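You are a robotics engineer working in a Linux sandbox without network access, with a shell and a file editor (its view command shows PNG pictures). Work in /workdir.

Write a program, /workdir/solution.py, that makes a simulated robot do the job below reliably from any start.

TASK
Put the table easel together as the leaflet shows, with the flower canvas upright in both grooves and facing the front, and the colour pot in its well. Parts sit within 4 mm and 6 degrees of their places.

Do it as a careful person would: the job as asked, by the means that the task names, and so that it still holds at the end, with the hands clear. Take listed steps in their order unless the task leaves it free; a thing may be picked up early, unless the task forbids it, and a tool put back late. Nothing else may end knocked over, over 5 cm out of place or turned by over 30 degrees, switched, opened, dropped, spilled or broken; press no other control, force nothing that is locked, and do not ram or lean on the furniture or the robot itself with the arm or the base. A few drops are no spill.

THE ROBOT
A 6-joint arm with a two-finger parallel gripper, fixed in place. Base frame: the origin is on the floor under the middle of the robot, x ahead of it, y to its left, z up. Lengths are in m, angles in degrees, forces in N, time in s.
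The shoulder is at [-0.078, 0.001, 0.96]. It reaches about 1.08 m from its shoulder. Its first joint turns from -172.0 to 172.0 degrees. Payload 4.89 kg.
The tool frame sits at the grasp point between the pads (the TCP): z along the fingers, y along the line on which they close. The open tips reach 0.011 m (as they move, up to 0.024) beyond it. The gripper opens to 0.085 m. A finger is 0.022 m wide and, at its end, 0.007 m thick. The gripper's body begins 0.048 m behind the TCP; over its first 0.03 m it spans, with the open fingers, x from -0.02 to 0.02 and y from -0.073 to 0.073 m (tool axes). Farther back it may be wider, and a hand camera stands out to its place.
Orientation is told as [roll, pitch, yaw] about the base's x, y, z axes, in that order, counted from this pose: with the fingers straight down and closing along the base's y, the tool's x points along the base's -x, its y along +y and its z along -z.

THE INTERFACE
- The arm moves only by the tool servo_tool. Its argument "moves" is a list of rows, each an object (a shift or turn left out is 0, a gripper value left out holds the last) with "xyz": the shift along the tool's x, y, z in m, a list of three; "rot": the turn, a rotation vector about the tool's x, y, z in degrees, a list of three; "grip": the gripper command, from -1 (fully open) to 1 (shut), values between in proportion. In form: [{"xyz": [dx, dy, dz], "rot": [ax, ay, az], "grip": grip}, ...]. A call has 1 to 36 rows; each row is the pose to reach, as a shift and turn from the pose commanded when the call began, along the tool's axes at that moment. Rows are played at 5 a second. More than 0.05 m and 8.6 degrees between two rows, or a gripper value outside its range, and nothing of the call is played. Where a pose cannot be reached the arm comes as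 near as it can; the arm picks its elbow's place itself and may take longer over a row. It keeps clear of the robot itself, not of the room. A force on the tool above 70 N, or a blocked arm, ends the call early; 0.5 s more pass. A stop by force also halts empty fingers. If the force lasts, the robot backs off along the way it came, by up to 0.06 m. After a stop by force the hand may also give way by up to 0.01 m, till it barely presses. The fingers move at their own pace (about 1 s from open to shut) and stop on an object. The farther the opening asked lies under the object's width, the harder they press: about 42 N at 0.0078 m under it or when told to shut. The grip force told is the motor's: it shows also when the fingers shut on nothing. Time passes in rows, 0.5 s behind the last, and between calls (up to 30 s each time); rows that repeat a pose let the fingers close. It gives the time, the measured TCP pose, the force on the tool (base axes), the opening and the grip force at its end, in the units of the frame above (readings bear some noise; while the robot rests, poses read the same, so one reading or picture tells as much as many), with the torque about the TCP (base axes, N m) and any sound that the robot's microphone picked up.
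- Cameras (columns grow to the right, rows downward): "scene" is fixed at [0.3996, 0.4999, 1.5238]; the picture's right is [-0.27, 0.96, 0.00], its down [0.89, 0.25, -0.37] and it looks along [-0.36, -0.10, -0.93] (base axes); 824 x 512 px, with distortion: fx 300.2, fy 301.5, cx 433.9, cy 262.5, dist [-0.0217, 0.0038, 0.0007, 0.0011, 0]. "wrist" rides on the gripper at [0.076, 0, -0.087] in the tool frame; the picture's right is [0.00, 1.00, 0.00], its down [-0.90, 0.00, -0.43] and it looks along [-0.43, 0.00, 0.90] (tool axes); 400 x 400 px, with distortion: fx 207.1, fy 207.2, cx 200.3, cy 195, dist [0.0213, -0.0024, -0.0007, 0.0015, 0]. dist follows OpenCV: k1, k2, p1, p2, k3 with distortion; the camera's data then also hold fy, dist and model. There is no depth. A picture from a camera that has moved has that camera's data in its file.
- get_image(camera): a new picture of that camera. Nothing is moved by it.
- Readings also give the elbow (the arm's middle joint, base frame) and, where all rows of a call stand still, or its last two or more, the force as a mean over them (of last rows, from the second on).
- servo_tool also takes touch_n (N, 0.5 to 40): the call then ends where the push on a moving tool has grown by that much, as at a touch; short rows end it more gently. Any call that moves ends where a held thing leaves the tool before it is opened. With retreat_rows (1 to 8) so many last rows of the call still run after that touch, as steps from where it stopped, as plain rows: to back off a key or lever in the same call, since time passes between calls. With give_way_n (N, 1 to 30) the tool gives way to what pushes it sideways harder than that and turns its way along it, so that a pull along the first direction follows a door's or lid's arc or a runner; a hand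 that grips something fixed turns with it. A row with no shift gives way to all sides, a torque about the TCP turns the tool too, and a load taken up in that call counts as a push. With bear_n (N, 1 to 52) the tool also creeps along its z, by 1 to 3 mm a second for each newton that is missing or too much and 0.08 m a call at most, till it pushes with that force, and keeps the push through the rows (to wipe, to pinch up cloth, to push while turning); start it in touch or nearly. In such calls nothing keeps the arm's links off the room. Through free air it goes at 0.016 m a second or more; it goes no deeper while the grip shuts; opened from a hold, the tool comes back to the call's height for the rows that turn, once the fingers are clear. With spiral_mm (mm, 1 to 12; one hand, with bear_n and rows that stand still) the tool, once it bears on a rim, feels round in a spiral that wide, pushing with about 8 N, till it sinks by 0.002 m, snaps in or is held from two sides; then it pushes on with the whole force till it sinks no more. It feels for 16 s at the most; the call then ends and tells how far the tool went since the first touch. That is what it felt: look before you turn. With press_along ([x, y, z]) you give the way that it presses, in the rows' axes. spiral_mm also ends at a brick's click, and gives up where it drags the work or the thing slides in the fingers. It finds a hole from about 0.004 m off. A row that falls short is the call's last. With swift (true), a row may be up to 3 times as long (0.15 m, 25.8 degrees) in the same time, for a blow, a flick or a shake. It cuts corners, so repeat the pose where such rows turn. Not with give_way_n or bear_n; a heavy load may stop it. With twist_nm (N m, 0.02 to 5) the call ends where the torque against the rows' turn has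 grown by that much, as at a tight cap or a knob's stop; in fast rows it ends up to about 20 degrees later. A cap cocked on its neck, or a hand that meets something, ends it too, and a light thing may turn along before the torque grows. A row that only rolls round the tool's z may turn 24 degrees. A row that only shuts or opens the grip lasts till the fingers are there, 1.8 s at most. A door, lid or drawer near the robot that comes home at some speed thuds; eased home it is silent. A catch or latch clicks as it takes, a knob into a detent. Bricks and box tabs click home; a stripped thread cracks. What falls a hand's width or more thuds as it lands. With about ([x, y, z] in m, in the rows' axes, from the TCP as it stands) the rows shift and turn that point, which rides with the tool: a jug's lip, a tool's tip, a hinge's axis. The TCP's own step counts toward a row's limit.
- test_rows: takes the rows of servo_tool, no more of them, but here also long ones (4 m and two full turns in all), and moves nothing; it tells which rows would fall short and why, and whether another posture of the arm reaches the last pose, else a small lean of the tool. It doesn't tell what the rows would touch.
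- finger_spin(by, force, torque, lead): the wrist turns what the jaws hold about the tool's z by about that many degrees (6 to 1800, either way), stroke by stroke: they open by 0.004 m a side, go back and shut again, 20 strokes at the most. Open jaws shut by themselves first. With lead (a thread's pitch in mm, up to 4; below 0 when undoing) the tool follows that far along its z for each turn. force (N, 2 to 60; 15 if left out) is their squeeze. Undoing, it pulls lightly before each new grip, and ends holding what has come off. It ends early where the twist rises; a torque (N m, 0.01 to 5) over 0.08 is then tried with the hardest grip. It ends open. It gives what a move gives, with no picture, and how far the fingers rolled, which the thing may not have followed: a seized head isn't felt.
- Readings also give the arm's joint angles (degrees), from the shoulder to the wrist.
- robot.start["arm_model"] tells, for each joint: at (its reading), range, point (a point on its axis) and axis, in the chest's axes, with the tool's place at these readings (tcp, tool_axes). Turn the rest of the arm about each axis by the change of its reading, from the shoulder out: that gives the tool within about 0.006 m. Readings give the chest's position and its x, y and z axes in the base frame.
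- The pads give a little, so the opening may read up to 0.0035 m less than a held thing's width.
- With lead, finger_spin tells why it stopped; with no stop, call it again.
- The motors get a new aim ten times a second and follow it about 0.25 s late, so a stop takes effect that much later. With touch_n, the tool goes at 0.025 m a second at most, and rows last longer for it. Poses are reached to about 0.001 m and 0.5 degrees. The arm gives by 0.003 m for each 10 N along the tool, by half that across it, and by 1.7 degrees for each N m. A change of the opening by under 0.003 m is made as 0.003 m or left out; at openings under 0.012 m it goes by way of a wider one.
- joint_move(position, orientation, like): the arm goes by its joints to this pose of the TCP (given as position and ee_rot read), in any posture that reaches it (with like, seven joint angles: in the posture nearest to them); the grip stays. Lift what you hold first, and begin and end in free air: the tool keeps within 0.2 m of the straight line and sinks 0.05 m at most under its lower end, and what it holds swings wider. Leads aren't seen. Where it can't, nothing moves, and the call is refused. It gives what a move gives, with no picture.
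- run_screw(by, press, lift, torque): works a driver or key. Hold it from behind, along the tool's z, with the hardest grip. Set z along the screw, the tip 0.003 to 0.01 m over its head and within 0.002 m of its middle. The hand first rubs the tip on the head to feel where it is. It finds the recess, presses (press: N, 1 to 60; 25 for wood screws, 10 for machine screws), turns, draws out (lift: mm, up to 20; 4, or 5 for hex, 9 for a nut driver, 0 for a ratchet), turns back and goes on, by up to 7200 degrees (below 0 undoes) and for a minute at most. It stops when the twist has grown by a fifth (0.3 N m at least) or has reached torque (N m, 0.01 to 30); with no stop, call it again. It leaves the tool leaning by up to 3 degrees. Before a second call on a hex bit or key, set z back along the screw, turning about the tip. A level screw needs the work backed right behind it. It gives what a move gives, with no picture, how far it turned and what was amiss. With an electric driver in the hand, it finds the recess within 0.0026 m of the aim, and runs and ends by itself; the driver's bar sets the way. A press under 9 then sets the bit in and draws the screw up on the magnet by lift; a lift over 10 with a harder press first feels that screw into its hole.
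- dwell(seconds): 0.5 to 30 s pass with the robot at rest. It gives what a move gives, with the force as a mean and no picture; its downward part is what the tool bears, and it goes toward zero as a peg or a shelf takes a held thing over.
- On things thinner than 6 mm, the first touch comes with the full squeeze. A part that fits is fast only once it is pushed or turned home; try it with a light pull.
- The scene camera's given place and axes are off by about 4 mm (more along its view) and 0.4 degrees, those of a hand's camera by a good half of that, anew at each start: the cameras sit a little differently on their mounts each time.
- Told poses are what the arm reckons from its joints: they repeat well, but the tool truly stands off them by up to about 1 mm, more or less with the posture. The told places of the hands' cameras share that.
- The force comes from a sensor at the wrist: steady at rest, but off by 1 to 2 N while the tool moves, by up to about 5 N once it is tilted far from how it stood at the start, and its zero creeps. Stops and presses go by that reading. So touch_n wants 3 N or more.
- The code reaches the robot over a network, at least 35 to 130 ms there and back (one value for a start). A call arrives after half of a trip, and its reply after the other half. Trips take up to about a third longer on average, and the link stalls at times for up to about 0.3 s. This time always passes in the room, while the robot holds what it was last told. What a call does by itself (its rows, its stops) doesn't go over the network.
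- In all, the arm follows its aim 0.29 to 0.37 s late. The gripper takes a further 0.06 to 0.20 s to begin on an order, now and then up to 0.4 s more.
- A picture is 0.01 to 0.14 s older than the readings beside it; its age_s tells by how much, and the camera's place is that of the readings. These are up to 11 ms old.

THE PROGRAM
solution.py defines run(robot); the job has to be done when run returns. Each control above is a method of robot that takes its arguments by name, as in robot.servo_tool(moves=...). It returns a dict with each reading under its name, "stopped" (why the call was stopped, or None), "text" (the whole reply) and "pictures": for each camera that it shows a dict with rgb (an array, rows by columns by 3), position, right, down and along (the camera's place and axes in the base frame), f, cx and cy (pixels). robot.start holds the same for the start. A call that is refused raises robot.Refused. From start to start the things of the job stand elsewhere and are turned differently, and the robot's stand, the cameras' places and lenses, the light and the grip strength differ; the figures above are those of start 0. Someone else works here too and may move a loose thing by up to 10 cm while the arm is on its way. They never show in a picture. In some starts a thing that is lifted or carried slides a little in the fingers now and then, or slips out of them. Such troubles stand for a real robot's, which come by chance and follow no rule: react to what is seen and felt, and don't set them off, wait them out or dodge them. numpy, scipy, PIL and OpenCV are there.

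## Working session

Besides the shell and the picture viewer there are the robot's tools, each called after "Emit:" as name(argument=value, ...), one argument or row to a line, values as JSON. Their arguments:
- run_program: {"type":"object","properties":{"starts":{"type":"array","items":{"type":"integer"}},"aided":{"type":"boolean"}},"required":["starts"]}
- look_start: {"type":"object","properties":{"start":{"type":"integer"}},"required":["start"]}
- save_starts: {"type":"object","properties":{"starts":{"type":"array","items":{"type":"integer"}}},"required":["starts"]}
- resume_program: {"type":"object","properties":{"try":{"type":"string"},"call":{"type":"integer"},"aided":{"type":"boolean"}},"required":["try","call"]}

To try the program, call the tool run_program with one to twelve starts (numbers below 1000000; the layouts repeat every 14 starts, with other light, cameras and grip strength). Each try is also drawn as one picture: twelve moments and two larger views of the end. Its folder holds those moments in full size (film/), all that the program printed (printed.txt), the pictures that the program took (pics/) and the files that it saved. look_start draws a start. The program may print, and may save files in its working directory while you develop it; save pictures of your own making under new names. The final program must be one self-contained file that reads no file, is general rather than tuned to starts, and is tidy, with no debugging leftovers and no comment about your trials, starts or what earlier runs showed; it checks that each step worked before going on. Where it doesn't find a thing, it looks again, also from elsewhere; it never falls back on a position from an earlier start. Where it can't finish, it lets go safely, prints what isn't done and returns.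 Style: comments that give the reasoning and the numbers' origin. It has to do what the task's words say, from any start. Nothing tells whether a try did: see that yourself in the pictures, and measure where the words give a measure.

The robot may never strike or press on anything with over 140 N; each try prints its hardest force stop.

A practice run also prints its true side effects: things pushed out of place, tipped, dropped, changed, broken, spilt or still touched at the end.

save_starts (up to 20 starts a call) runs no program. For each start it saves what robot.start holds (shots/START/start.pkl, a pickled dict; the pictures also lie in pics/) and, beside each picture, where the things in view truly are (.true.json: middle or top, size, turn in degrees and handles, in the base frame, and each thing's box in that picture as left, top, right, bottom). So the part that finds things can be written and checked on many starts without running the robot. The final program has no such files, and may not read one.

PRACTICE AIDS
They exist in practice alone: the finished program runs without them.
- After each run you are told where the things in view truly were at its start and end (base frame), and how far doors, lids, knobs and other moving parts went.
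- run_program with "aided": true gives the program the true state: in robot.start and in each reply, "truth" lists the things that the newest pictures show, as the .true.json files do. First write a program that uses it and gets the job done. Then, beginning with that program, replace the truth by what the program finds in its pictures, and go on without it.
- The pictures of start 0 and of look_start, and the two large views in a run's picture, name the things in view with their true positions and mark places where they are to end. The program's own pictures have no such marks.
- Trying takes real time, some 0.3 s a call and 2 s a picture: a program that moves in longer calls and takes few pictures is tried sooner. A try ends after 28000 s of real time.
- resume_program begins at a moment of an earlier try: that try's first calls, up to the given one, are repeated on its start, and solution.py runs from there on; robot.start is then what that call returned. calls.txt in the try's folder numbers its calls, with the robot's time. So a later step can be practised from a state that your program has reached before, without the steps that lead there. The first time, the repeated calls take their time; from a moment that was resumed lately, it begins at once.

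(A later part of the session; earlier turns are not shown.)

```bash
cd /workdir && ls && wc -l src/* && cat tmp/s.sh && for s in 64 74 75; do echo "== $s"; tmp/s.sh 017_start$s; done
```

```text
build.py
pics
runs
shots
solution.py
src
start0
tmp
  215 src/a_geometry.py
   70 src/b_models.py
  144 src/c_vision.py
  136 src/d_fit.py
  144 src/e_arm.py
   69 src/f_parts.py
  160 src/g_room.py
   97 src/h_find.py
  126 src/h_plan.py
  200 src/i_look.py
  280 src/j_hand.py
   98 src/k_job.py
 1739 total
#!/bin/bash
# summary of a run
grep -E "^(=====|hold|poke|pressed|direct|stopover|!!|paint)" runs/$1/trace.txt | awk '
/^=====/{printf "\n%s %s %s:", $2,$3,$4; next}
/^poke/{for(i=1;i<=NF;i++) if($i=="height") printf " p%.1f", $(i+1); next}
/^hold/{s=($2=="SLID")?"SLID":"h"; for(i=1;i<=NF;i++) if($i=="px") printf " %s%s", s,$(i-1); next}
/^pressed/{printf " press%.1f",$2; next}
/^direct/{printf " D%.1f(%d/%d)",$2,$3+.5,$4+.5; next}
/^stopover/{printf " VIA%.1f(%d/%d)",$2,$3+.5,$4+.5; next}
/^paint/{gsub(/np.float64/,"");printf " %s", substr($0,1,12); next}
{printf " [%s]", substr($0,4,70)}'; echo
== 64

mount post 1: D0.0(0/0) h0.01 h0.01 p0.3
mount post -1: D0.0(0/0) h0.03 h0.04 p-0.0
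mount ledge 0: D1.8(0/0) h0.00 [Looking again: stopped in row 4: the held thing left the tool; the com]
mount ledge 0: D1.8(0/0) h0.00 SLID0.26 p-0.1
mount canvas 0: paint [(0.21 D1.4(15/15) h0.00 h0.03 p0.0
mount clamp bar: D0.3(0/0) h0.01 SLID0.26 p0.9
mount knob 1: D0.9(0/0) [Looking again: the knob is no longer where it was.]
mount knob 1: D0.9(0/0) h0.00 h0.00 p10.7 p8.8 press9.7 press1.6
mount knob -1: VIA3.8(15/15) h0.04 h0.07 D9.4(45/45) h0.00 h0.06 p10.8 p8.8 press9.1 press1.5
mount colour pot: D1.7(0/0) h0.00 h0.01 p-0.3 [The easel is together.]
== 74

mount post 1: D0.0(0/0) h0.00 h0.01 p-0.2
mount post -1: D0.0(0/0) h0.02 SLID0.21 p-0.2
mount ledge 0: D1.4(0/0) h0.00 [Looking again: stopped in row 5: the held thing left the tool; the com]
mount ledge 0: D1.4(0/0) h0.00 SLID0.45 p-0.4
mount canvas 0: paint [(0.21 D2.5(15/15) h0.00 h0.10 p7.6 h0.08 p7.4 h0.08 p7.3 h0.09 p7.2 h0.09 p7.2 h0.07 p7.3 h0.08 p6.9 [Looking again: the canvas would not go into its seat.]
mount canvas 0: paint [(0.17 D5.2(30/30) h0.00 h0.03 p0.5
mount clamp bar: D0.2(0/0) h0.01 h0.01 p0.5
mount knob 1: D0.9(0/0) h0.00 h0.01 p10.0 p7.9 press9.2 press1.0
mount knob -1: D0.8(0/0) h0.00 h0.00 p10.7 p6.7 press7.7 press1.5
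mount colour pot: D1.7(0/0) [Looking again: the colour pot is no longer where it was.]
mount colour pot: D1.7(0/0) h0.00 SLID0.27 p-0.1 [The easel is together.]
== 75

mount post 1: D0.0(0/0) h0.02 h0.03 p0.2
mount post -1: D0.0(0/0) h0.03 h0.01 p0.0
mount ledge 0: D1.8(0/0) h0.00 [Looking again: stopped in row 5: the held thing left the tool; the com]
mount ledge 0: D1.8(0/0) [Looking again: the ledge did not come up.]
mount ledge 0: D1.8(0/0) h0.00 h0.01 p0.1
mount canvas 0: paint [(0.20 D0.8(0/0) h0.00 h0.02 p0.1
mount clamp bar: D0.3(0/0) h0.01 SLID0.29 p0.9
mount knob 1: D0.8(0/0) h0.01 h0.00 p10.6 p8.3 press8.9 press0.7
mount knob -1: D0.9(0/0) h0.01 h0.00 p8.1 p5.9 press6.4 press0.7
mount colour pot: D1.7(0/0) [Looking again: the colour pot is no longer where it was.]
mount colour pot: D1.7(0/0) h0.00 h0.00 p0.2 [The easel is together.]
```

```bash
cd /workdir && cat src/a_* src/b_* src/c_*
```

```text
import collections
import contextlib
import dataclasses
import functools
import itertools

import cv2
import numpy as np
from scipy import ndimage
from scipy.spatial.transform import Rotation

MM = 0.001
X, Y, Z = np.eye(3)


class Trouble(Exception):
    """A step did not work out; the caller may look again and retry."""


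# ----------------------------------------------------------------------------
# Rigid frames, as 4 x 4 matrices
# ----------------------------------------------------------------------------

def frame(origin=(0, 0, 0), axes=np.eye(3)):
    pose = np.eye(4)
    pose[:3, :3], pose[:3, 3] = axes, origin
    return pose


def shift(x=0.0, y=0.0, z=0.0):
    return frame((x, y, z))


def turn(axis, degrees):
    return frame(axes=Rotation.from_rotvec(np.radians(degrees) * np.asarray(axis, float)).as_matrix())


def twist(six):
    """A shift (m) and a rotation vector (rad) as a frame."""
    return frame(six[:3], Rotation.from_rotvec(six[3:]).as_matrix())


def untwist(pose):
    return np.r_[pose[:3, 3], Rotation.from_matrix(pose[:3, :3]).as_rotvec()]


def inverse(pose):
    return frame(-pose[:3, :3].T @ pose[:3, 3], pose[:3, :3].T)


def apply(pose, points):
    return np.asarray(points) @ pose[:3, :3].T + pose[:3, 3]


def unit(vectors):
    return vectors / np.maximum(np.linalg.norm(vectors, axis=-1, keepdims=True), 1e-12)


def heading(pose):
    """The direction of the frame's x axis seen from above, in degrees."""
    return np.degrees(np.arctan2(pose[1, 0], pose[0, 0]))


def angle(a, b):
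    return np.degrees(np.arccos(np.clip(unit(a) @ unit(b), -1, 1)))


def apart(a, b):
    return np.linalg.norm(a[:3, 3] - b[:3, 3])


def line(a, b, step):
    """Evenly spaced frames from just after a up to b."""
    count, change = max(1, int(np.ceil(apart(a, b) / step))), untwist(inverse(a) @ b)
    return [a @ twist(change * k / count) for k in range(1, count + 1)]


def upended(pose, direction):
    """The frame swung the short way, about its origin, till its z points along direction."""
    swing = Rotation.align_vectors([direction], [pose[:3, 2]])[0]
    return frame(pose[:3, 3], swing.as_matrix() @ pose[:3, :3])


# ----------------------------------------------------------------------------
# Solid models, which serve both to find things in pictures and to keep clear of them
# ----------------------------------------------------------------------------

class Shape:
    """A union of simple solids, given in mm.

    boxes:  (x0, x1, y0, y1, z0, z1)
    lathes: (x, y, outline), convex bodies turned about z; outline lists (radius, z) upward
    rims:   (x, y, z, radius), the mouths of holes
    """

    def __init__(self, boxes=(), lathes=(), rims=(), spacing=3.0):
        self.boxes = np.array(boxes, float).reshape(-1, 3, 2) * MM
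        self.lathes = [(np.array([x, y, 0.0]) * MM, np.array(outline, float) * MM) for x, y, outline in lathes]
        self.rims = np.array(rims, float).reshape(-1, 4) * MM
        self.spacing = spacing * MM
        self.sharp = self._sharp_edges()
        self.hulls = [np.array(list(itertools.product(*box))) for box in self.boxes]
        self.hulls += [np.vstack([self._ring(centre + z * Z, r, 16)[0] for r, z in outline])
                       for centre, outline in self.lathes]
        self.corners = np.vstack(self.hulls)
        self.middle = (self.corners.min(0) + self.corners.max(0)) / 2
        self.radius = np.linalg.norm(self.corners - self.middle, axis=1).max()

    def skin(self):
        """Points all over the surface, 7 mm apart at most."""
        def marks(low, high):
            return np.linspace(low, high, int(np.ceil((high - low) / (7 * MM))) + 1)

        found = []
        for box in self.boxes:
            grid = np.stack(np.meshgrid(*(marks(*span) for span in box)), -1).reshape(-1, 3)
            found.append(grid[np.isclose(grid[:, :, None], box).any((1, 2))])
        for centre, outline in self.lathes:
            radius = outline[:, 0].max()
            found += [self._ring(centre + z * Z, radius, max(12, int(radius / MM)))[0]
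                      for z in marks(outline[0, 1], outline[-1, 1])]
        points = np.vstack(found)
        return points[self.distance(points) > -0.1 * MM]

    def core(self):
        """Points well inside the shape: wherever they are seen from, the picture has the shape's colour."""
        points = np.random.default_rng(0).uniform(self.corners.min(0), self.corners.max(0), (4000, 3))
        return points[self.distance(points) < -2 * MM][:200]

    def resting(self, up):
        """The pose in which the shape stands on the origin with this axis of its own upward."""
        pose = frame(axes=Rotation.align_vectors([Z], [up])[0].as_matrix())
        return shift(*-apply(pose, self.middle)[:2], -apply(pose, self.corners)[:, 2].min()) @ pose

    def _ring(self, centre, radius, count=None):
        count = count or max(24, int(2 * np.pi * radius / self.spacing))
        phi = np.arange(count) * 2 * np.pi / count
        outward = np.c_[np.cos(phi), np.sin(phi), 0 * phi]
        return centre + radius * outward, np.cross(Z, outward)

    def _sharp_edges(self):
        """Points and tangents along the rims and along those box edges that are no flat seams."""
        found = [np.zeros((2, 0, 3))] + [self._ring(rim[:3], rim[3]) for rim in self.rims]
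        for box, k in itertools.product(self.boxes, range(3)):
            i, j = (k + 1) % 3, (k + 2) % 3
            count = max(1, round((box[k, 1] - box[k, 0]) / self.spacing))
            for a, b in itertools.product(box[i], box[j]):
                points = np.zeros((count, 3))
                points[:, i], points[:, j] = a, b
                points[:, k] = box[k, 0] + (np.arange(count) + 0.5) / count * (box[k, 1] - box[k, 0])
                # At a true edge one or three of the four quadrants round it are solid.
                solid = sum(self.distance(points + 0.1 * MM * (u * np.eye(3)[i] + v * np.eye(3)[j])) < 0
                            for u in (-1, 1) for v in (-1, 1))
                points = points[solid % 2 == 1]
                found.append((points, np.tile(np.eye(3)[k], (len(points), 1))))
        return [np.vstack(column) for column in zip(*found)]

    def _turned_edges(self, centre, outline, eye):
        """Where a lathe turns away from the eye, and its sharp circles that face the eye."""
        profile = np.vstack([[0, outline[0, 1]], outline, [0, outline[-1, 1]]])
        normals = unit(np.diff(profile, axis=0) @ [[0, -1], [1, 0]])
        eye = eye - centre
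        for k, (r, z) in enumerate(outline):
            points, tangents = self._ring(z * Z, r)
            radial = np.cross(tangents, Z) @ eye - r
            below, above = (n[0] * radial + n[1] * (eye[2] - z) > 0 for n in normals[k:k + 2])
            keep = below | above if normals[k] @ normals[k + 1] < 0.6 else below ^ above
            yield centre + points[keep], tangents[keep]
        for (r0, z0), (r1, z1), n in zip(outline, outline[1:], normals[1:]):
            cosine = (r0 - n[1] * (eye[2] - z0) / max(n[0], 1e-6)) / max(np.hypot(*eye[:2]), 1e-6)
            if abs(cosine) < 1:
                for phi in np.arctan2(eye[1], eye[0]) + np.arccos(cosine) * np.array([-1, 1]):
                    outward = np.array([np.cos(phi), np.sin(phi), 0])
                    start, run = r0 * outward + z0 * Z, (r1 - r0) * outward + (z1 - z0) * Z
                    count = max(1, round(np.linalg.norm(run) / self.spacing))
                    yield (centre + start + np.outer((np.arange(count) + 0.5) / count, run),
                           np.tile(unit(run), (count, 1)))

    def edges(self, eye):
        """Points and tangents of the edges that show from the eye (all in the shape's frame)."""
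        points, tangents = self.sharp
        facing = self.distance(points + 0.5 * MM * unit(eye - points)) > -0.01 * MM
        found = [(points[facing], tangents[facing])]
        for centre, outline in self.lathes:
            found += self._turned_edges(centre, outline, eye)
        points, tangents = (np.vstack(column) for column in zip(*found))
        seen = ~self.hides(points, eye, boxes_only=True)
        return points[seen], tangents[seen]

    def hides(self, points, eye, margin=-0.05 * MM, boxes_only=False):
        """Which of the points lie behind this shape, grown by the margin, as seen from the eye."""
        def blocks(box, points):
            rays = eye - points + 1e-12
            a, b = (box[:, 0] - margin - points) / rays, (box[:, 1] + margin - points) / rays
            enter, leave = np.minimum(a, b).max(1), np.maximum(a, b).min(1)
            return (enter < leave) & (leave > 0) & (enter < 1)

        hidden = blocks(np.c_[self.corners.min(0), self.corners.max(0)], points)
        hulls, doubtful = self.hulls[:len(self.boxes) if boxes_only else None], points[hidden]
        hidden[hidden] = np.any([blocks(np.c_[hull.min(0), hull.max(0)], doubtful) for hull in hulls], axis=0)
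        return hidden

    def distance(self, points):
        """From each point to the shape, negative inside; lathes count as their enclosing cylinders."""
        nearest = np.full(points.shape[:-1], np.inf)
        gaps = [np.maximum(box[:, 0] - points, points - box[:, 1]) for box in self.boxes]
        for centre, outline in self.lathes:
            radial = np.linalg.norm((points - centre)[..., :2], axis=-1) - outline[:, 0].max()
            axial = np.maximum(outline[0, 1] - points[..., 2], points[..., 2] - outline[-1, 1])
            gaps.append(np.stack([radial, axial], -1))
        for gap in gaps:
            nearest = np.minimum(nearest, np.linalg.norm(np.maximum(gap, 0), axis=-1) + np.minimum(gap.max(-1), 0))
        return nearest


# ----------------------------------------------------------------------------
# The kit. Sizes were measured with the hand camera. Each part has its origin at its
# underside; x runs to the right as seen from the easel's front, y to the back, z up.
# ----------------------------------------------------------------------------

def slab(half_width, y0, y1, z0, z1):
    return (-half_width, half_width, y0, y1, z0, z1)


def hole_pair(z, radius):
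    return [(side * 72, 0, z, radius) for side in (-1, 1)]


PITCH = 72 * MM        # from the easel's middle to either post
POST_LENGTH = 170 * MM
SOCKET_DEPTH = 30 * MM
KNOB_HEIGHT = 27 * MM  # to the touch
WELL = np.array([0, -40.5, 5]) * MM  # the well's floor, on the ledge

BOARD = Shape([slab(330, -150, 150, -9, 0)], spacing=8)  # its origin is on its top face
POST_STAND = Shape([slab(63, -20, 20, 0, 30)])
CANVAS_STAND = Shape([slab(65, 7, 14, 0, 13), slab(65, -14, -7, 0, 13)])
FOOT = Shape([slab(95, -33.7, 18, 4, 36), (95, 114.3, -74.3, 59.3, 0, 22), (-114.3, -95, -74.3, 59.3, 0, 22)],
             rims=hole_pair(36, 6.2))
POST = Shape(lathes=[(0, 0, [(4.8, 0), (5.9, 1.5), (5.9, 168.5), (4.8, 170)])], spacing=2)
LEDGE = Shape([slab(92, -14, 14, 0, 14), slab(62, 7, 14, 14, 20), slab(62, -14, -7, 14, 20), slab(60, -62, -14, 0, 5)],
              lathes=[(0, -40.5, [(20, 5.1), (20, 12.5)])],
              rims=hole_pair(0, 6.8) + hole_pair(14, 6.8) + [(0, -40.5, 12.5, 16.6)])
CANVAS = Shape([slab(60, -6, 6, 0, 90)])
BAR = Shape([slab(92, -14, 14, 6, 20), slab(62, 7, 14, 0, 6), slab(62, -14, -7, 0, 6)],
            rims=hole_pair(6, 6.8) + hole_pair(20, 6.8))
KNOB = Shape(lathes=[(0, 0, [(11.7, 0), (11.7, 20), (8.9, 26.3)])], rims=[(0, 0, 0, 7)], spacing=2)
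POT = Shape(lathes=[(0, 0, [(15.6, 0), (15.6, 23.3)]), (0, 0, [(14.4, 29), (14.4, 39)])], spacing=2)

# The table round the board, and space to keep out of behind it: the tub, the leaning leaflet, the wall.
TABLE = Shape([slab(900, -190, 500, -60, -9)], spacing=500)
BACKGROUND = Shape([(-220, 120, 212, 480, -9, 110), (125, 600, 170, 480, -9, 60), (125, 600, 192, 480, 60, 150),
                    (125, 600, 224, 480, 150, 280), slab(900, 480, 600, -9, 900)], spacing=500)

# The two stands are part of the work board. The foot is loose; its usual place only tells where to look first.
FOOT_ON_BOARD = shift(0, 0.060)
POST_STAND_ON_BOARD = shift(-0.225, 0.090)
CANVAS_STAND_ON_BOARD = shift(0.240, 0.065) @ turn(Z, -90)
USUAL_BOARD_HEIGHT = 0.749  # a 0.74 m table and the 9 mm board; the true height is measured


def fingertip(gap):
    """How far the tips reach past the TCP: they swing on an arc, 11 mm when open, 24 mm near shut."""
    return (24.6 - 0.0025 * (gap / MM - 12) ** 2) * MM


@functools.cache
def _hand(gap):
    inner, tip = gap / 2, fingertip(gap * MM) / MM
    side = [(-11, 11, inner, inner + 7.5, tip - 14, tip),
            (-11, 11, inner, inner + 13, tip - 38, tip - 14),
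            (-20, 20, inner + 2, inner + 26, tip - 58, tip - 38),
            (-20, 20, inner * 0.7, 62 + gap * 0.14, -85, tip - 58)]
    fingers = side + [(x0, x1, -y1, -y0, z0, z1) for x0, x1, y0, y1, z0, z1 in side]
    palm = [(-20, 20, -35, 35, -85, -52)]
    body = [(0, 0, [(38, -200), (38, -78)])]
    rear = [(-55, -33, -18, 18, -125, -85), (38, 70, -5, 5, -125, -100), (62, 100, -15, 15, -118, -80)]
    return Shape(fingers + palm, spacing=50), Shape(fingers + palm + rear, body, spacing=50)


def hand(gap):
    """The hand in the tool frame at this opening: the part that the camera sees, and all of it."""
    return _hand(round(gap / MM))


# ----------------------------------------------------------------------------
# Pictures
# ----------------------------------------------------------------------------

def camera_frame(picture):
    axes = np.array([picture["right"], picture["down"], picture["along"]]).T
    return frame(picture["position"], Rotation.from_matrix(axes).as_matrix())


class Shot:
    """A picture freed of its lens distortion, with the place it was taken from."""

    def __init__(self, picture, camera, tool=None, gap=None):
        self.camera, self.tool, self.gap = camera, tool, gap
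        self.focal = np.array([picture["f"], picture.get("fy", picture["f"])])
        self.centre = np.array([picture["cx"], picture["cy"]])
        self.size = np.array(picture["rgb"].shape[1::-1])
        matrix = np.array([[self.focal[0], 0, self.centre[0]], [0, self.focal[1], self.centre[1]], [0, 0, 1]])
        maps = cv2.initUndistortRectifyMap(matrix, np.array(picture.get("dist", np.zeros(5))), None, matrix,
                                           tuple(self.size), cv2.CV_32FC1)
        self.rgb = cv2.remap(np.asarray(picture["rgb"], np.float32), *maps, cv2.INTER_CUBIC,
                             borderMode=cv2.BORDER_REPLICATE).clip(0, 255)
        # In logarithms, brightness and colour cast are mere offsets.
        self.log = np.log(cv2.GaussianBlur(self.rgb, (0, 0), 0.7) + 6)
        self.masks = {}  # material: its likeness in each pixel, once worked out

    @property
    def eye(self):
        return self.camera[:3, 3]

    def project(self, points):
        local = apply(inverse(self.camera), points)
        return local[..., :2] / np.maximum(local[..., 2:], 1e-4) * self.focal + self.centre

    def sees(self, points, others=(), border=5):
        """Which points lie in the picture, hidden neither by the hand nor by the other (shape, pose)s."""
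        pixels = self.project(points)
        seen = ((pixels > border) & (pixels < self.size - 1 - border)).all(-1)
        covers = [(shape, pose, -0.7 * MM) for shape, pose in others]
        if self.tool is not None:
            covers.append((hand(self.gap)[0], self.tool, 1 * MM))
        for shape, pose, margin in covers:
            back = inverse(pose)
            seen[seen] = ~shape.hides(apply(back, points[seen]), apply(back, self.eye), margin)
        return seen

    def sample(self, image, points):
        pixels = self.project(points).clip(-1, 1e4).astype(np.float32)
        return cv2.remap(image, pixels[..., 0], pixels[..., 1], cv2.INTER_LINEAR, borderMode=cv2.BORDER_REPLICATE)


def ramp(values, low, high):
    return np.clip((values - low) / (high - low), 0, 1).astype(np.float32)


def warmth(shot):
    """Red over blue: about 0.7 higher on the pine board than on the grey table or the floor."""
    warm = shot.log[..., 0] - shot.log[..., 2]
    return ramp(warm - np.percentile(warm[shot.log[..., 1] > np.log(60)], 25), 0.15, 0.5)


def board_colour(shots, board):
    points = Chart(board, 0.3, 0.13, 0.01).points
    return np.median(np.vstack([shot.sample(shot.log, points)[shot.sees(points)] for shot in shots]), axis=0)


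def likeness(shot, white_point, material):
    """How much each pixel looks like the material (0 to 1), judged against the board's colour.

    Typical (red, blue, light) from hand-camera pictures: board (0, 0, 0), table (-0.25, 0.37, -0.2),
    beech (0.13, -0.13, -0.45), walnut (0.15, 0.03, -0.7), knob (0.95, 0.3, -1.1),
    pot lid (-0.16, 0.32, -0.8), canvas (-0.09, 0.22, -0.15).
    """
    colour = shot.log - white_point
    light = colour[..., 1]
    red, blue = colour[..., 0] - light, colour[..., 2] - light
    scarlet = ramp(red, 0.4, 0.65)
    off_line = red + 0.62 * blue  # the board, the table and their blends all have this near 0
    if material == "red":
        return scarlet
    if material == "walnut":
        return ramp(off_line, 0.06, 0.12) * ramp(blue, 0.34, 0.24) * ramp(light, -0.15, -0.4) * (1 - scarlet)
    if material == "beech":
        return ramp(blue, -0.02, -0.08) * ramp(off_line, 0.16, 0.1)
    if material == "pot":
        return ramp(blue, 0.1, 0.22) * ramp(red, -0.24, -0.2) * ramp(light, -0.2, -0.5) * (1 - scarlet)
    return ramp(blue, 0.06, 0.14) * ramp(red, -0.23, -0.18) * ramp(light, -0.9, -0.6)


# ----------------------------------------------------------------------------
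# Coarse search: pictures are laid flat on a level plane and matched with footprints
# ----------------------------------------------------------------------------

class Chart:
    """A level grid of square cells round the origin of a frame."""

    def __init__(self, pose, half_x, half_y, cell):
        self.pose, self.cell = pose, cell
        xs, ys = (np.arange(-round(half / cell), round(half / cell) + 1) * cell for half in (half_x, half_y))
        self.local = np.stack([*np.meshgrid(xs, ys), np.zeros((len(ys), len(xs)))], -1)
        self.points = apply(pose, self.local)

    def paint(self, shots, feature, others=()):
        """The feature's mean over the shots in each cell, and the number of shots that see the cell."""
        total, count = np.zeros((2, *self.points.shape[:2]), np.float32)
        for shot in shots:
            seen = shot.sees(self.points, others)
            total += seen * shot.sample(feature(shot), self.points)
            count += seen
        return total / np.maximum(count, 1), count

    def match(self, values, known, footprint, radius, band, yaws):
        """The best score in each cell, and its yaw: how much more of the feature lies on the
        footprint than in a band round it. Unseen cells count for half a miss."""
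        stamp = Chart(np.eye(4), radius + band, radius + band, self.cell).local
        best, best_yaw = np.full(values.shape, -np.inf), np.zeros(values.shape)
        signed = np.where(known, values - 0.5, 0).astype(np.float32)
        for yaw in yaws:
            inside = footprint(apply(turn(Z, -yaw), stamp))
            around = ~inside & (ndimage.distance_transform_edt(~inside) * self.cell <= band)
            kernel = inside / inside.sum() - around / around.sum()
            score = cv2.filter2D(signed, -1, kernel.astype(np.float32), borderType=cv2.BORDER_CONSTANT)
            best_yaw[score > best] = yaw
            best = np.maximum(best, score)
        return best, best_yaw

    def peaks(self, score, yaw, count, spacing):
        """The highest local maxima as (score, pose)."""
        top = np.argwhere(score == ndimage.maximum_filter(score, 2 * round(spacing / self.cell) + 1))
        top = sorted(map(tuple, top), key=lambda cell: -score[cell])[:count]
        return [(score[cell], self.pose @ frame(self.local[cell]) @ turn(Z, yaw[cell])) for cell in top]


def guess_board(shots):
    """The likeliest place of the work board within the arm's reach, as (score, pose)."""
    chart = Chart(shift(z=USUAL_BOARD_HEIGHT), 1.2, 1.2, 0.01)
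    values, count = chart.paint(shots, warmth)
    score, yaw = chart.match(values, count > 0, lambda points: BOARD.distance(points - 4 * MM * Z) < 0,
                             BOARD.radius, 0.025, range(0, 180, 3))
    score, pose = chart.peaks(score, yaw, 1, 0.1)[0]
    # The board is laid out for whoever stands in front of it.
    return score, pose if pose[:2, 1] @ pose[:2, 3] > 0 else pose @ turn(Z, 180)
```

```bash
cd /workdir && cat src/d_* src/e_* src/f_*
```

```text
# ----------------------------------------------------------------------------
# Fine fit: a model's edges are pulled onto the edges in the pictures
# ----------------------------------------------------------------------------

class Edges:
    """A model's visible edge points in one shot, with the picture's edge strength across each."""

    STEP = 0.25  # px between samples

    def __init__(self, shot, shape, pose, others, reach):
        points, tangents = shape.edges(apply(inverse(pose), shot.eye))
        points, tangents = apply(pose, points), tangents @ pose[:3, :3].T
        seen = shot.sees(points, others)
        self.points, tangents = points[seen], tangents[seen]
        pixels = shot.project(self.points)
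        run = shot.project(self.points + 0.01 * MM * tangents) - pixels
        along = unit(run)
        across = along[:, ::-1] * [1, -1]
        # Points that crowd within a pixel tell no more than one would.
        self.weight = np.minimum(np.linalg.norm(run, axis=1) * shape.spacing / (0.01 * MM) / 2, 1)
        # How many pixels each point moves across its edge for a metre's shift in the room.
        local, pull = apply(inverse(shot.camera), self.points), across * shot.focal
        self.slope = (np.c_[pull, -(pull * local[:, :2]).sum(1) / local[:, 2]] / local[:, 2:]) @ shot.camera[:3, :3].T
        self.reach = reach
        self.offsets = np.arange(-reach - 1.5, reach + 1.6, self.STEP)
        self.strength = np.zeros((len(pixels), len(self.offsets)))
        if len(pixels):
            line = pixels[:, None] + self.offsets[:, None] * across[:, None]
            colours = sum(cv2.remap(shot.rgb, (line + k * along[:, None]).astype(np.float32), None, cv2.INTER_CUBIC,
                                    borderMode=cv2.BORDER_REPLICATE) for k in (-1, 0, 1)) / 3
            change = np.linalg.norm(ndimage.gaussian_filter1d(colours, 2.0, axis=1, order=1), axis=2) / self.STEP
            # Contrast against the local brightness, so that dark wood counts like pale wood.
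            self.strength = change / (colours.mean((1, 2))[:, None] + 60)

    def jacobian(self, pivot):
        """Pixels across the edge for a small shift along and turn about the pivot's axes."""
        axes = pivot[:3, :3]
        return np.c_[self.slope @ axes, np.cross(self.points - pivot[:3, 3], self.slope) @ axes]

    def nearest(self):
        """For each point the offset of the likeliest picture edge, and how clear that edge is (0 to 1)."""
        strength, inner = self.strength, self.strength[:, 6:-6]
        peak = np.pad(inner * ((inner >= strength[:, 5:-7]) & (inner > strength[:, 7:-5])), ((0, 0), (6, 6)))
        k = (peak * np.exp(-(self.offsets / self.reach) ** 2)).argmax(1).clip(1, len(self.offsets) - 2)
        rows = np.arange(len(k))
        before, top, after = (strength[rows, k + d] for d in (-1, 0, 1))
        between = (0.5 * (before - after) / np.minimum(before - 2 * top + after, -1e-9)).clip(-1, 1)
        # Wood grain and sensor noise stay below a contrast of about 0.015 a pixel.
        return self.offsets[k] + between * self.STEP, ramp(peak[rows, k], 0.015, 0.06)

    def normal_equations(self, jacobian):
        offset, clearness = self.nearest()
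        weight = self.weight * clearness / (1 + (offset / (0.4 * self.reach)) ** 2)
        return jacobian.T @ (jacobian * weight[:, None]), jacobian.T @ (weight * offset)

    def support(self, shifts):
        """How much edge the points would lie on after each of these shifts (columns, in px)."""
        edge = ndimage.gaussian_filter1d(np.minimum(self.strength, 0.12), 2.0, axis=1)
        edge -= edge.mean(1, keepdims=True)
        edge[:, [0, -1]] = 0
        k = np.rint((shifts - self.offsets[0]) / self.STEP).astype(int).clip(0, len(self.offsets) - 1)
        return self.weight @ np.take_along_axis(edge, k, 1)

    def agreement(self):
        """The share of the points that lie on a picture edge."""
        offset, clearness = self.nearest()
        return float(self.weight @ (np.sqrt(clearness) * (np.abs(offset) < 1)) / (self.weight.sum() + 3))


def spread(shift_mm, turn_degrees):
    """How far off a guess may be along and about three axes."""
    return np.r_[np.broadcast_to(shift_mm, 3) * MM, np.radians(np.broadcast_to(turn_degrees, 3))]


def best_trial(merit, doubt):
    """The step with the most merit among random ones, drawn ever closer round the best so far."""
    best, random = np.zeros(6), np.random.default_rng(0)
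    for narrowing, count in ((1, 1200), (0.35, 400), (0.12, 200), (0.04, 100)):
        trials = np.vstack([best, best + random.normal(size=(count, 6)) * doubt * narrowing])
        best = trials[np.argmax(merit(trials))]
    return best


def fit(shape, guess, shots, doubt, others=(), pivot=None):
    """The pose near the guess that suits the shots best, and its agreement with each of them.

    The doubt is the guess's spread in the pivot's axes; by default the room's, at the shape's middle.
    """
    pivot = frame(apply(guess, shape.middle)) if pivot is None else pivot

    def moved(step):
        return pivot @ twist(step) @ inverse(pivot) @ guess

    def merit(trials):
        support = sum(sight.support(sight.jacobian(pivot) @ trials.T) for sight in sights)
        return support - 0.01 * (((step + trials) / doubt) ** 2).sum(1)

    # Random trials first, as near edges would trap a plain descent.
    step = np.zeros(6)
    for scale in (1.0, 0.4):
        sights = [Edges(shot, shape, moved(step), others, 4 + 10 * scale) for shot in shots]
        step += best_trial(merit, doubt * scale)
    for reach in (2.5, 2, 1.5, 1.5, 1.5):
        # The errors along one edge are alike, so that each point counts only as one with 1.5 px of noise.
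        hessian, gradient = np.diag((1.5 / doubt) ** 2), -step * (1.5 / doubt) ** 2
        for shot in shots:
            sight = Edges(shot, shape, moved(step), others, reach)
            h, g = sight.normal_equations(sight.jacobian(pivot))
            hessian, gradient = hessian + h, gradient + g
        step += np.linalg.solve(hessian, gradient)
    return moved(step), [Edges(shot, shape, moved(step), others, 1.5).agreement() for shot in shots]


def calibrate(shots, mount, shape, pose, others):
    """The camera's true place on the hand and a still thing's pose, from shots taken all round it."""
    doubt = np.r_[spread(4, 0.4), spread(20, (0.05, 0.05, 3))]
    step, pivot = np.zeros(12), frame(pose[:3, 3])
    # Each shot is fitted by itself first, as the mount's error shifts the thing differently in each.
    poses = [fit(shape, pose, [shot], spread(5, (0.3, 0.3, 1.5)), others)[0] for shot in shots]
    sights = [Edges(shot, shape, own, others, 1.5) for shot, own in zip(shots, poses)]
    for round_ in range(6):
        placed = pivot @ twist(step[6:]) @ inverse(pivot) @ pose
        hessian, gradient = np.diag((1.5 / doubt) ** 2), -step * (1.5 / doubt) ** 2
        for k, shot in enumerate(shots):
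            sight = sights[k] if round_ == 0 else Edges(shot, shape, placed, others, 2 if round_ < 3 else 1.5)
            jacobian = np.c_[-sight.jacobian(shot.camera), sight.jacobian(pivot)]
            h, g = sight.normal_equations(jacobian)
            if round_ == 0:
                g = g + h[:, 6:] @ untwist(inverse(pivot) @ poses[k] @ inverse(pose) @ pivot)
            hessian, gradient = hessian + h, gradient + g
        step += np.linalg.solve(hessian, gradient)
        for shot in shots:
            shot.camera = shot.tool @ mount @ twist(step[:6])
    return mount @ twist(step[:6]), pivot @ twist(step[6:]) @ inverse(pivot) @ pose


# ----------------------------------------------------------------------------
# The arm
# ----------------------------------------------------------------------------

DOWN = frame(axes=np.diag([-1.0, 1.0, -1.0]))  # the tool's axes at roll, pitch and yaw 0
FULL_OPENING = 85 * MM
ROWS_PER_CALL = 36


def lean(tool):
    """By how many degrees the fingers point away from straight down."""
    return angle(tool[:3, 2], -Z)


def swing_and_yaw(tool):
    """A tool's axes as a turn about the vertical (degrees), followed by a lean (rotation vector)."""
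    plumb = upended(tool, -Z)
    return untwist(tool @ inverse(plumb))[3:], heading(plumb @ DOWN)


def between(a, b, step, step_degrees, yaw_change=None):
    """Evenly spaced tool poses from just after a up to b."""
    (swing_a, yaw_a), (swing_b, yaw_b) = swing_and_yaw(a), swing_and_yaw(b)
    yaw = (yaw_b - yaw_a + 180) % 360 - 180
    if yaw_change is not None:
        yaw += 360 * round((yaw_change - yaw) / 360)
    turned = abs(yaw) + np.degrees(np.linalg.norm(swing_b - swing_a))
    count = max(1, int(np.ceil(max(apart(a, b) / step, turned / step_degrees) - 1e-6)))
    return [twist(np.r_[a[:3, 3] + t * (b - a)[:3, 3], swing_a + t * (swing_b - swing_a)])
            @ turn(Z, yaw_a + t * yaw) @ DOWN for t in np.arange(1, count + 1) / count]


Posture = collections.namedtuple("Posture", "base elbow roll links")


class Arm:
    """The robot's controls in terms of absolute tool poses."""

    def __init__(self, robot):
        self.robot = robot
        self._read(robot.start)
        self.aim = self.tool
        self.told_mount = inverse(self.tool) @ camera_frame(robot.start["pictures"]["wrist"])
        self.mount = self.told_mount
        # The link lengths, from the joints' axes. The list's third entry is no real joint.
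        model = robot.start["arm_model"]
        point, axis = np.array(model["point"]), np.array(model["axis"])
        self.limits = np.array(model["range"], float)
        self.shoulder = point[0] + robot.start["chest position"]
        self.upper, self.fore = (np.linalg.norm(np.cross(axis[1], point[b] - point[a])) for a, b in ((1, 3), (3, 4)))
        self.sideways = abs(axis[1] @ (point[5] - point[0]))
        self.wrist = abs(axis[5] @ (point[6] - point[5]))
        self.hand_length = abs(axis[6] @ (model["tcp"] - point[5]))

    def _read(self, reply):
        axes = Rotation.from_euler("xyz", reply["ee_rot"], degrees=True).as_matrix()
        self.tool = frame(reply["position"], axes) @ DOWN
        self.gap, self.force = reply["finger_gap"], np.array(reply["wrist_force"])

    def posture(self, tool):
        """The joints (degrees) with the elbow up and points along the wrist, or None if out of reach."""
        pointing = tool[:3, 2]
        wrist = tool[:3, 3] - self.hand_length * pointing
        out = wrist - self.shoulder
        if np.hypot(*out[:2]) < 2 * self.sideways:
            return None
        base = np.arctan2(out[1], out[0]) - np.arcsin(self.sideways / np.hypot(*out[:2]))
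        ahead = np.array([np.cos(base), np.sin(base), 0])
        left = np.cross(Z, ahead)
        dip = np.arctan2(-pointing[2], pointing @ ahead)
        across = np.sin(dip) * ahead + np.cos(dip) * Z
        inner = wrist - self.wrist * across
        far, high = (inner - self.shoulder) @ ahead, (inner - self.shoulder)[2]
        cosine = (far ** 2 + high ** 2 - self.upper ** 2 - self.fore ** 2) / (2 * self.upper * self.fore)
        elbow = np.arccos(np.clip(cosine, -1, 1))
        upper = np.arctan2(far, high) - np.arctan2(self.fore * np.sin(elbow), self.upper + self.fore * np.cos(elbow))
        roll = np.arctan2(np.cross(-across, tool[:3, 0]) @ pointing, -across @ tool[:3, 0])
        joints = np.degrees([base, upper, 0, elbow, upper + elbow + np.pi / 2 - dip, np.arccos(pointing @ left), roll])
        # Some degrees are kept in hand at each limit, and more where the arm would lose a freedom.
        spare = np.array([5, 5, -1, 12, 5, 20, 4])
        if (joints < self.limits[:, 0] + spare).any() or (joints > self.limits[:, 1] - spare).any() or joints[5] < 25:
            return None
        if joints[1] < -12:  # leaning further back, the arm meets its own stand
            return None
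        forearm = inner - self.sideways * left
        back = np.sin(upper + elbow) * ahead + np.cos(upper + elbow) * Z
        links = [wrist, wrist + 0.05 * pointing, inner, forearm] + [forearm - d * back for d in (0.07, 0.14, 0.21)]
        return Posture(joints[0], joints[3], joints[6], np.array(links))

    def _servo(self, moves, **options):
        try:
            reply = self.robot.servo_tool(moves=moves, **options)
        except self.robot.Refused as refusal:
            raise Trouble(f"the robot refused a move ({refusal})") from refusal
        self._read(reply)
        return reply

    def play(self, poses, **options):
        """Goes through the poses, a row each. Returns why the robot stopped early, or None."""
        for first in range(0, len(poses), ROWS_PER_CALL):
            batch = poses[first:first + ROWS_PER_CALL]
            steps = [untwist(inverse(self.aim) @ pose) for pose in batch]
            reply = self._servo([{"xyz": s[:3].tolist(), "rot": np.degrees(s[3:]).tolist()} for s in steps], **options)
            self._track_aim([self.aim] + batch, reply)
            if reply["stopped"]:
                return reply["stopped"]
            if apart(self.tool, batch[-1]) > 8 * MM:
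                return "the arm fell short"
        return None

    def _track_aim(self, poses, reply):
        """Rows count from the commanded pose. Keeping track of it spares each move the last one's error."""
        if "on the row's line" in reply["text"]:
            passed = [pose for a, b in zip(poses, poses[1:]) for pose in between(a, b, 0.2 * MM, 1)]
            self.aim = min(passed, key=lambda pose: apart(pose, self.tool))
        elif reply["stopped"] or "now the measured" in reply["text"]:
            self.aim = self.tool
        else:
            error = untwist(inverse(poses[-1]) @ self.tool)
            astray = np.linalg.norm(error[:3]) > 4 * MM or np.linalg.norm(error[3:]) > np.radians(2)
            self.aim = poses[-1] @ twist(error * (1 if astray else 0.1))

    def glide(self, target, step=20 * MM):
        """A straight move; the last row is repeated so that the arm has settled when it ends."""
        return self.play(between(self.aim, target, step, 6) + [target])

    def creep(self, target, touch, step=4 * MM):
        """A slow straight move that ends at a touch of that many newtons."""
        return self.play(between(self.aim, target, step, 1.5), touch_n=touch)

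    def grip(self, opening):
        self._servo([{"grip": float(np.clip(1 - 2 * opening / FULL_OPENING, -1, 1))}])

    def shoot(self):
        picture = self.robot.get_image(camera="wrist")["pictures"]["wrist"]
        # The camera's axes are told more finely than the tool's angles.
        tool = frame(self.tool[:3, 3], (camera_frame(picture) @ inverse(self.told_mount))[:3, :3])
        return Shot(picture, tool @ self.mount, tool, self.gap)

    def scene(self):
        picture = self.robot.get_image(camera="scene")["pictures"]["scene"]
        return Shot(picture, camera_frame(picture))


# ----------------------------------------------------------------------------
# The loose parts: how each is held and where it goes
# ----------------------------------------------------------------------------

Grasp = collections.namedtuple("Grasp", "cost tool width skew")  # tool: the tool's pose in the part's frame


def pinches(width, spots, tilts, depths, flips=(0,), skews=(0,), asides=(0,), closing=0, cost=0):
    """Grasps from the part's top that close along its y axis, turned by `closing` about its z.

    The hand tilts about the closing line. Its tips reach a depth past a spot, and lie aside of it (all in mm).
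    A skewed hand leans across the closing line too: it reaches farther, but holds the part by its edges.
    The first of each list of choices is the best one.
    """
    grasps = []
    for (i, spot), (j, depth), (k, flip), tilt, skew, aside in itertools.product(
            enumerate(spots), enumerate(depths), enumerate(flips), tilts, skews, asides):
        # The pads, 22 mm wide, have to reach 3 mm past a round part's axis, or they squeeze the part out.
        if depth * abs(np.sin(np.radians(tilt))) + (11 - abs(aside)) * abs(np.cos(np.radians(tilt))) > 2.9:
            tool = (frame(np.array(spot) * MM) @ turn(Z, closing) @ turn(X, skew) @ turn(Y, tilt) @ turn(Z, flip)
                    @ DOWN @ shift(aside * MM, 0, depth * MM - fingertip(width * MM)))
            worse = 0.7 * ((i + 1) // 2) + 0.8 * j + 0.3 * k + abs(skew) / 5 + abs(aside) / 7
            grasps.append(Grasp(cost + worse, tool, width * MM, skew))
    return grasps


@dataclasses.dataclass(eq=False)
class Part:
    name: str
    shape: Shape
    material: str
    rests: list      # which of its axes may point up while it lies loose
    spins: int       # how many turns about its z look alike; 24 stands for a round part
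    grasps: list
    seat: np.ndarray  # its place on the finished easel, in the foot's frame
    entry: float     # how far above the seat it first meets its holes, groove or well
    side: int = 0    # -1 or 1 for the left or the right post and its knob
    pose: np.ndarray = None  # as last seen; None while it is lost or in the hand
    seated: bool = False


def make_kit():
    """The loose parts in the leaflet's order."""
    leans, any_tilt, skews = range(-45, 46, 15), range(-120, 121, 15), (0, 12, -12, 18, -18, 26, -26)

    def post(side):
        return Part("post", POST, "beech", [X], 24, pinches(12, [(0, 0, 148)], any_tilt, (16, 8, 3, -2, -5)),
                    shift(side * PITCH, 0, 6 * MM), 30 * MM, side)

    def knob(side):
        grasps = pinches(24, [(0, 0, 10)], any_tilt, (6, 4, 1), asides=(0, 5, -5))
        return Part("knob", KNOB, "red", [Z, X], 24, grasps, shift(side * PITCH, 0, 162 * MM), 14 * MM, side)

    def along(height):
        return [(x, 0, height) for x in (0, 18, -18, 36, -36, 50, -50)]

    # The ledge goes on pinched by its well: held by its rails, the camera would come down on a post.
    by_well = pinches(40, [(0, -40.5, 9)], [0], [3], (0, 180), closing=-90)
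    by_rails = pinches(28, along(14)[1:], leans, (6, 3), (0, 180), skews, cost=3)
    ledge = Part("ledge", LEDGE, "walnut", [Z], 1, by_well + by_rails, shift(z=36 * MM), 140 * MM)
    canvas = Part("canvas", CANVAS, "canvas", [Z], 1, pinches(12, along(74), leans, (14, 6), (0, 180)),
                  shift(z=50 * MM), 6 * MM)
    bar = Part("clamp bar", BAR, "walnut", [Z], 2, pinches(28, along(12), leans, (9, 6, 3), skews=skews),
               shift(z=134 * MM), 36 * MM)
    pot = Part("colour pot", POT, "pot", [Z, X], 24, pinches(31, [(0, 0, 20)], any_tilt, (6, 4, 1)),
               ledge.seat @ frame(WELL), 7.5 * MM)
    return [post(1), post(-1), ledge, canvas, bar, knob(1), knob(-1), pot]
```

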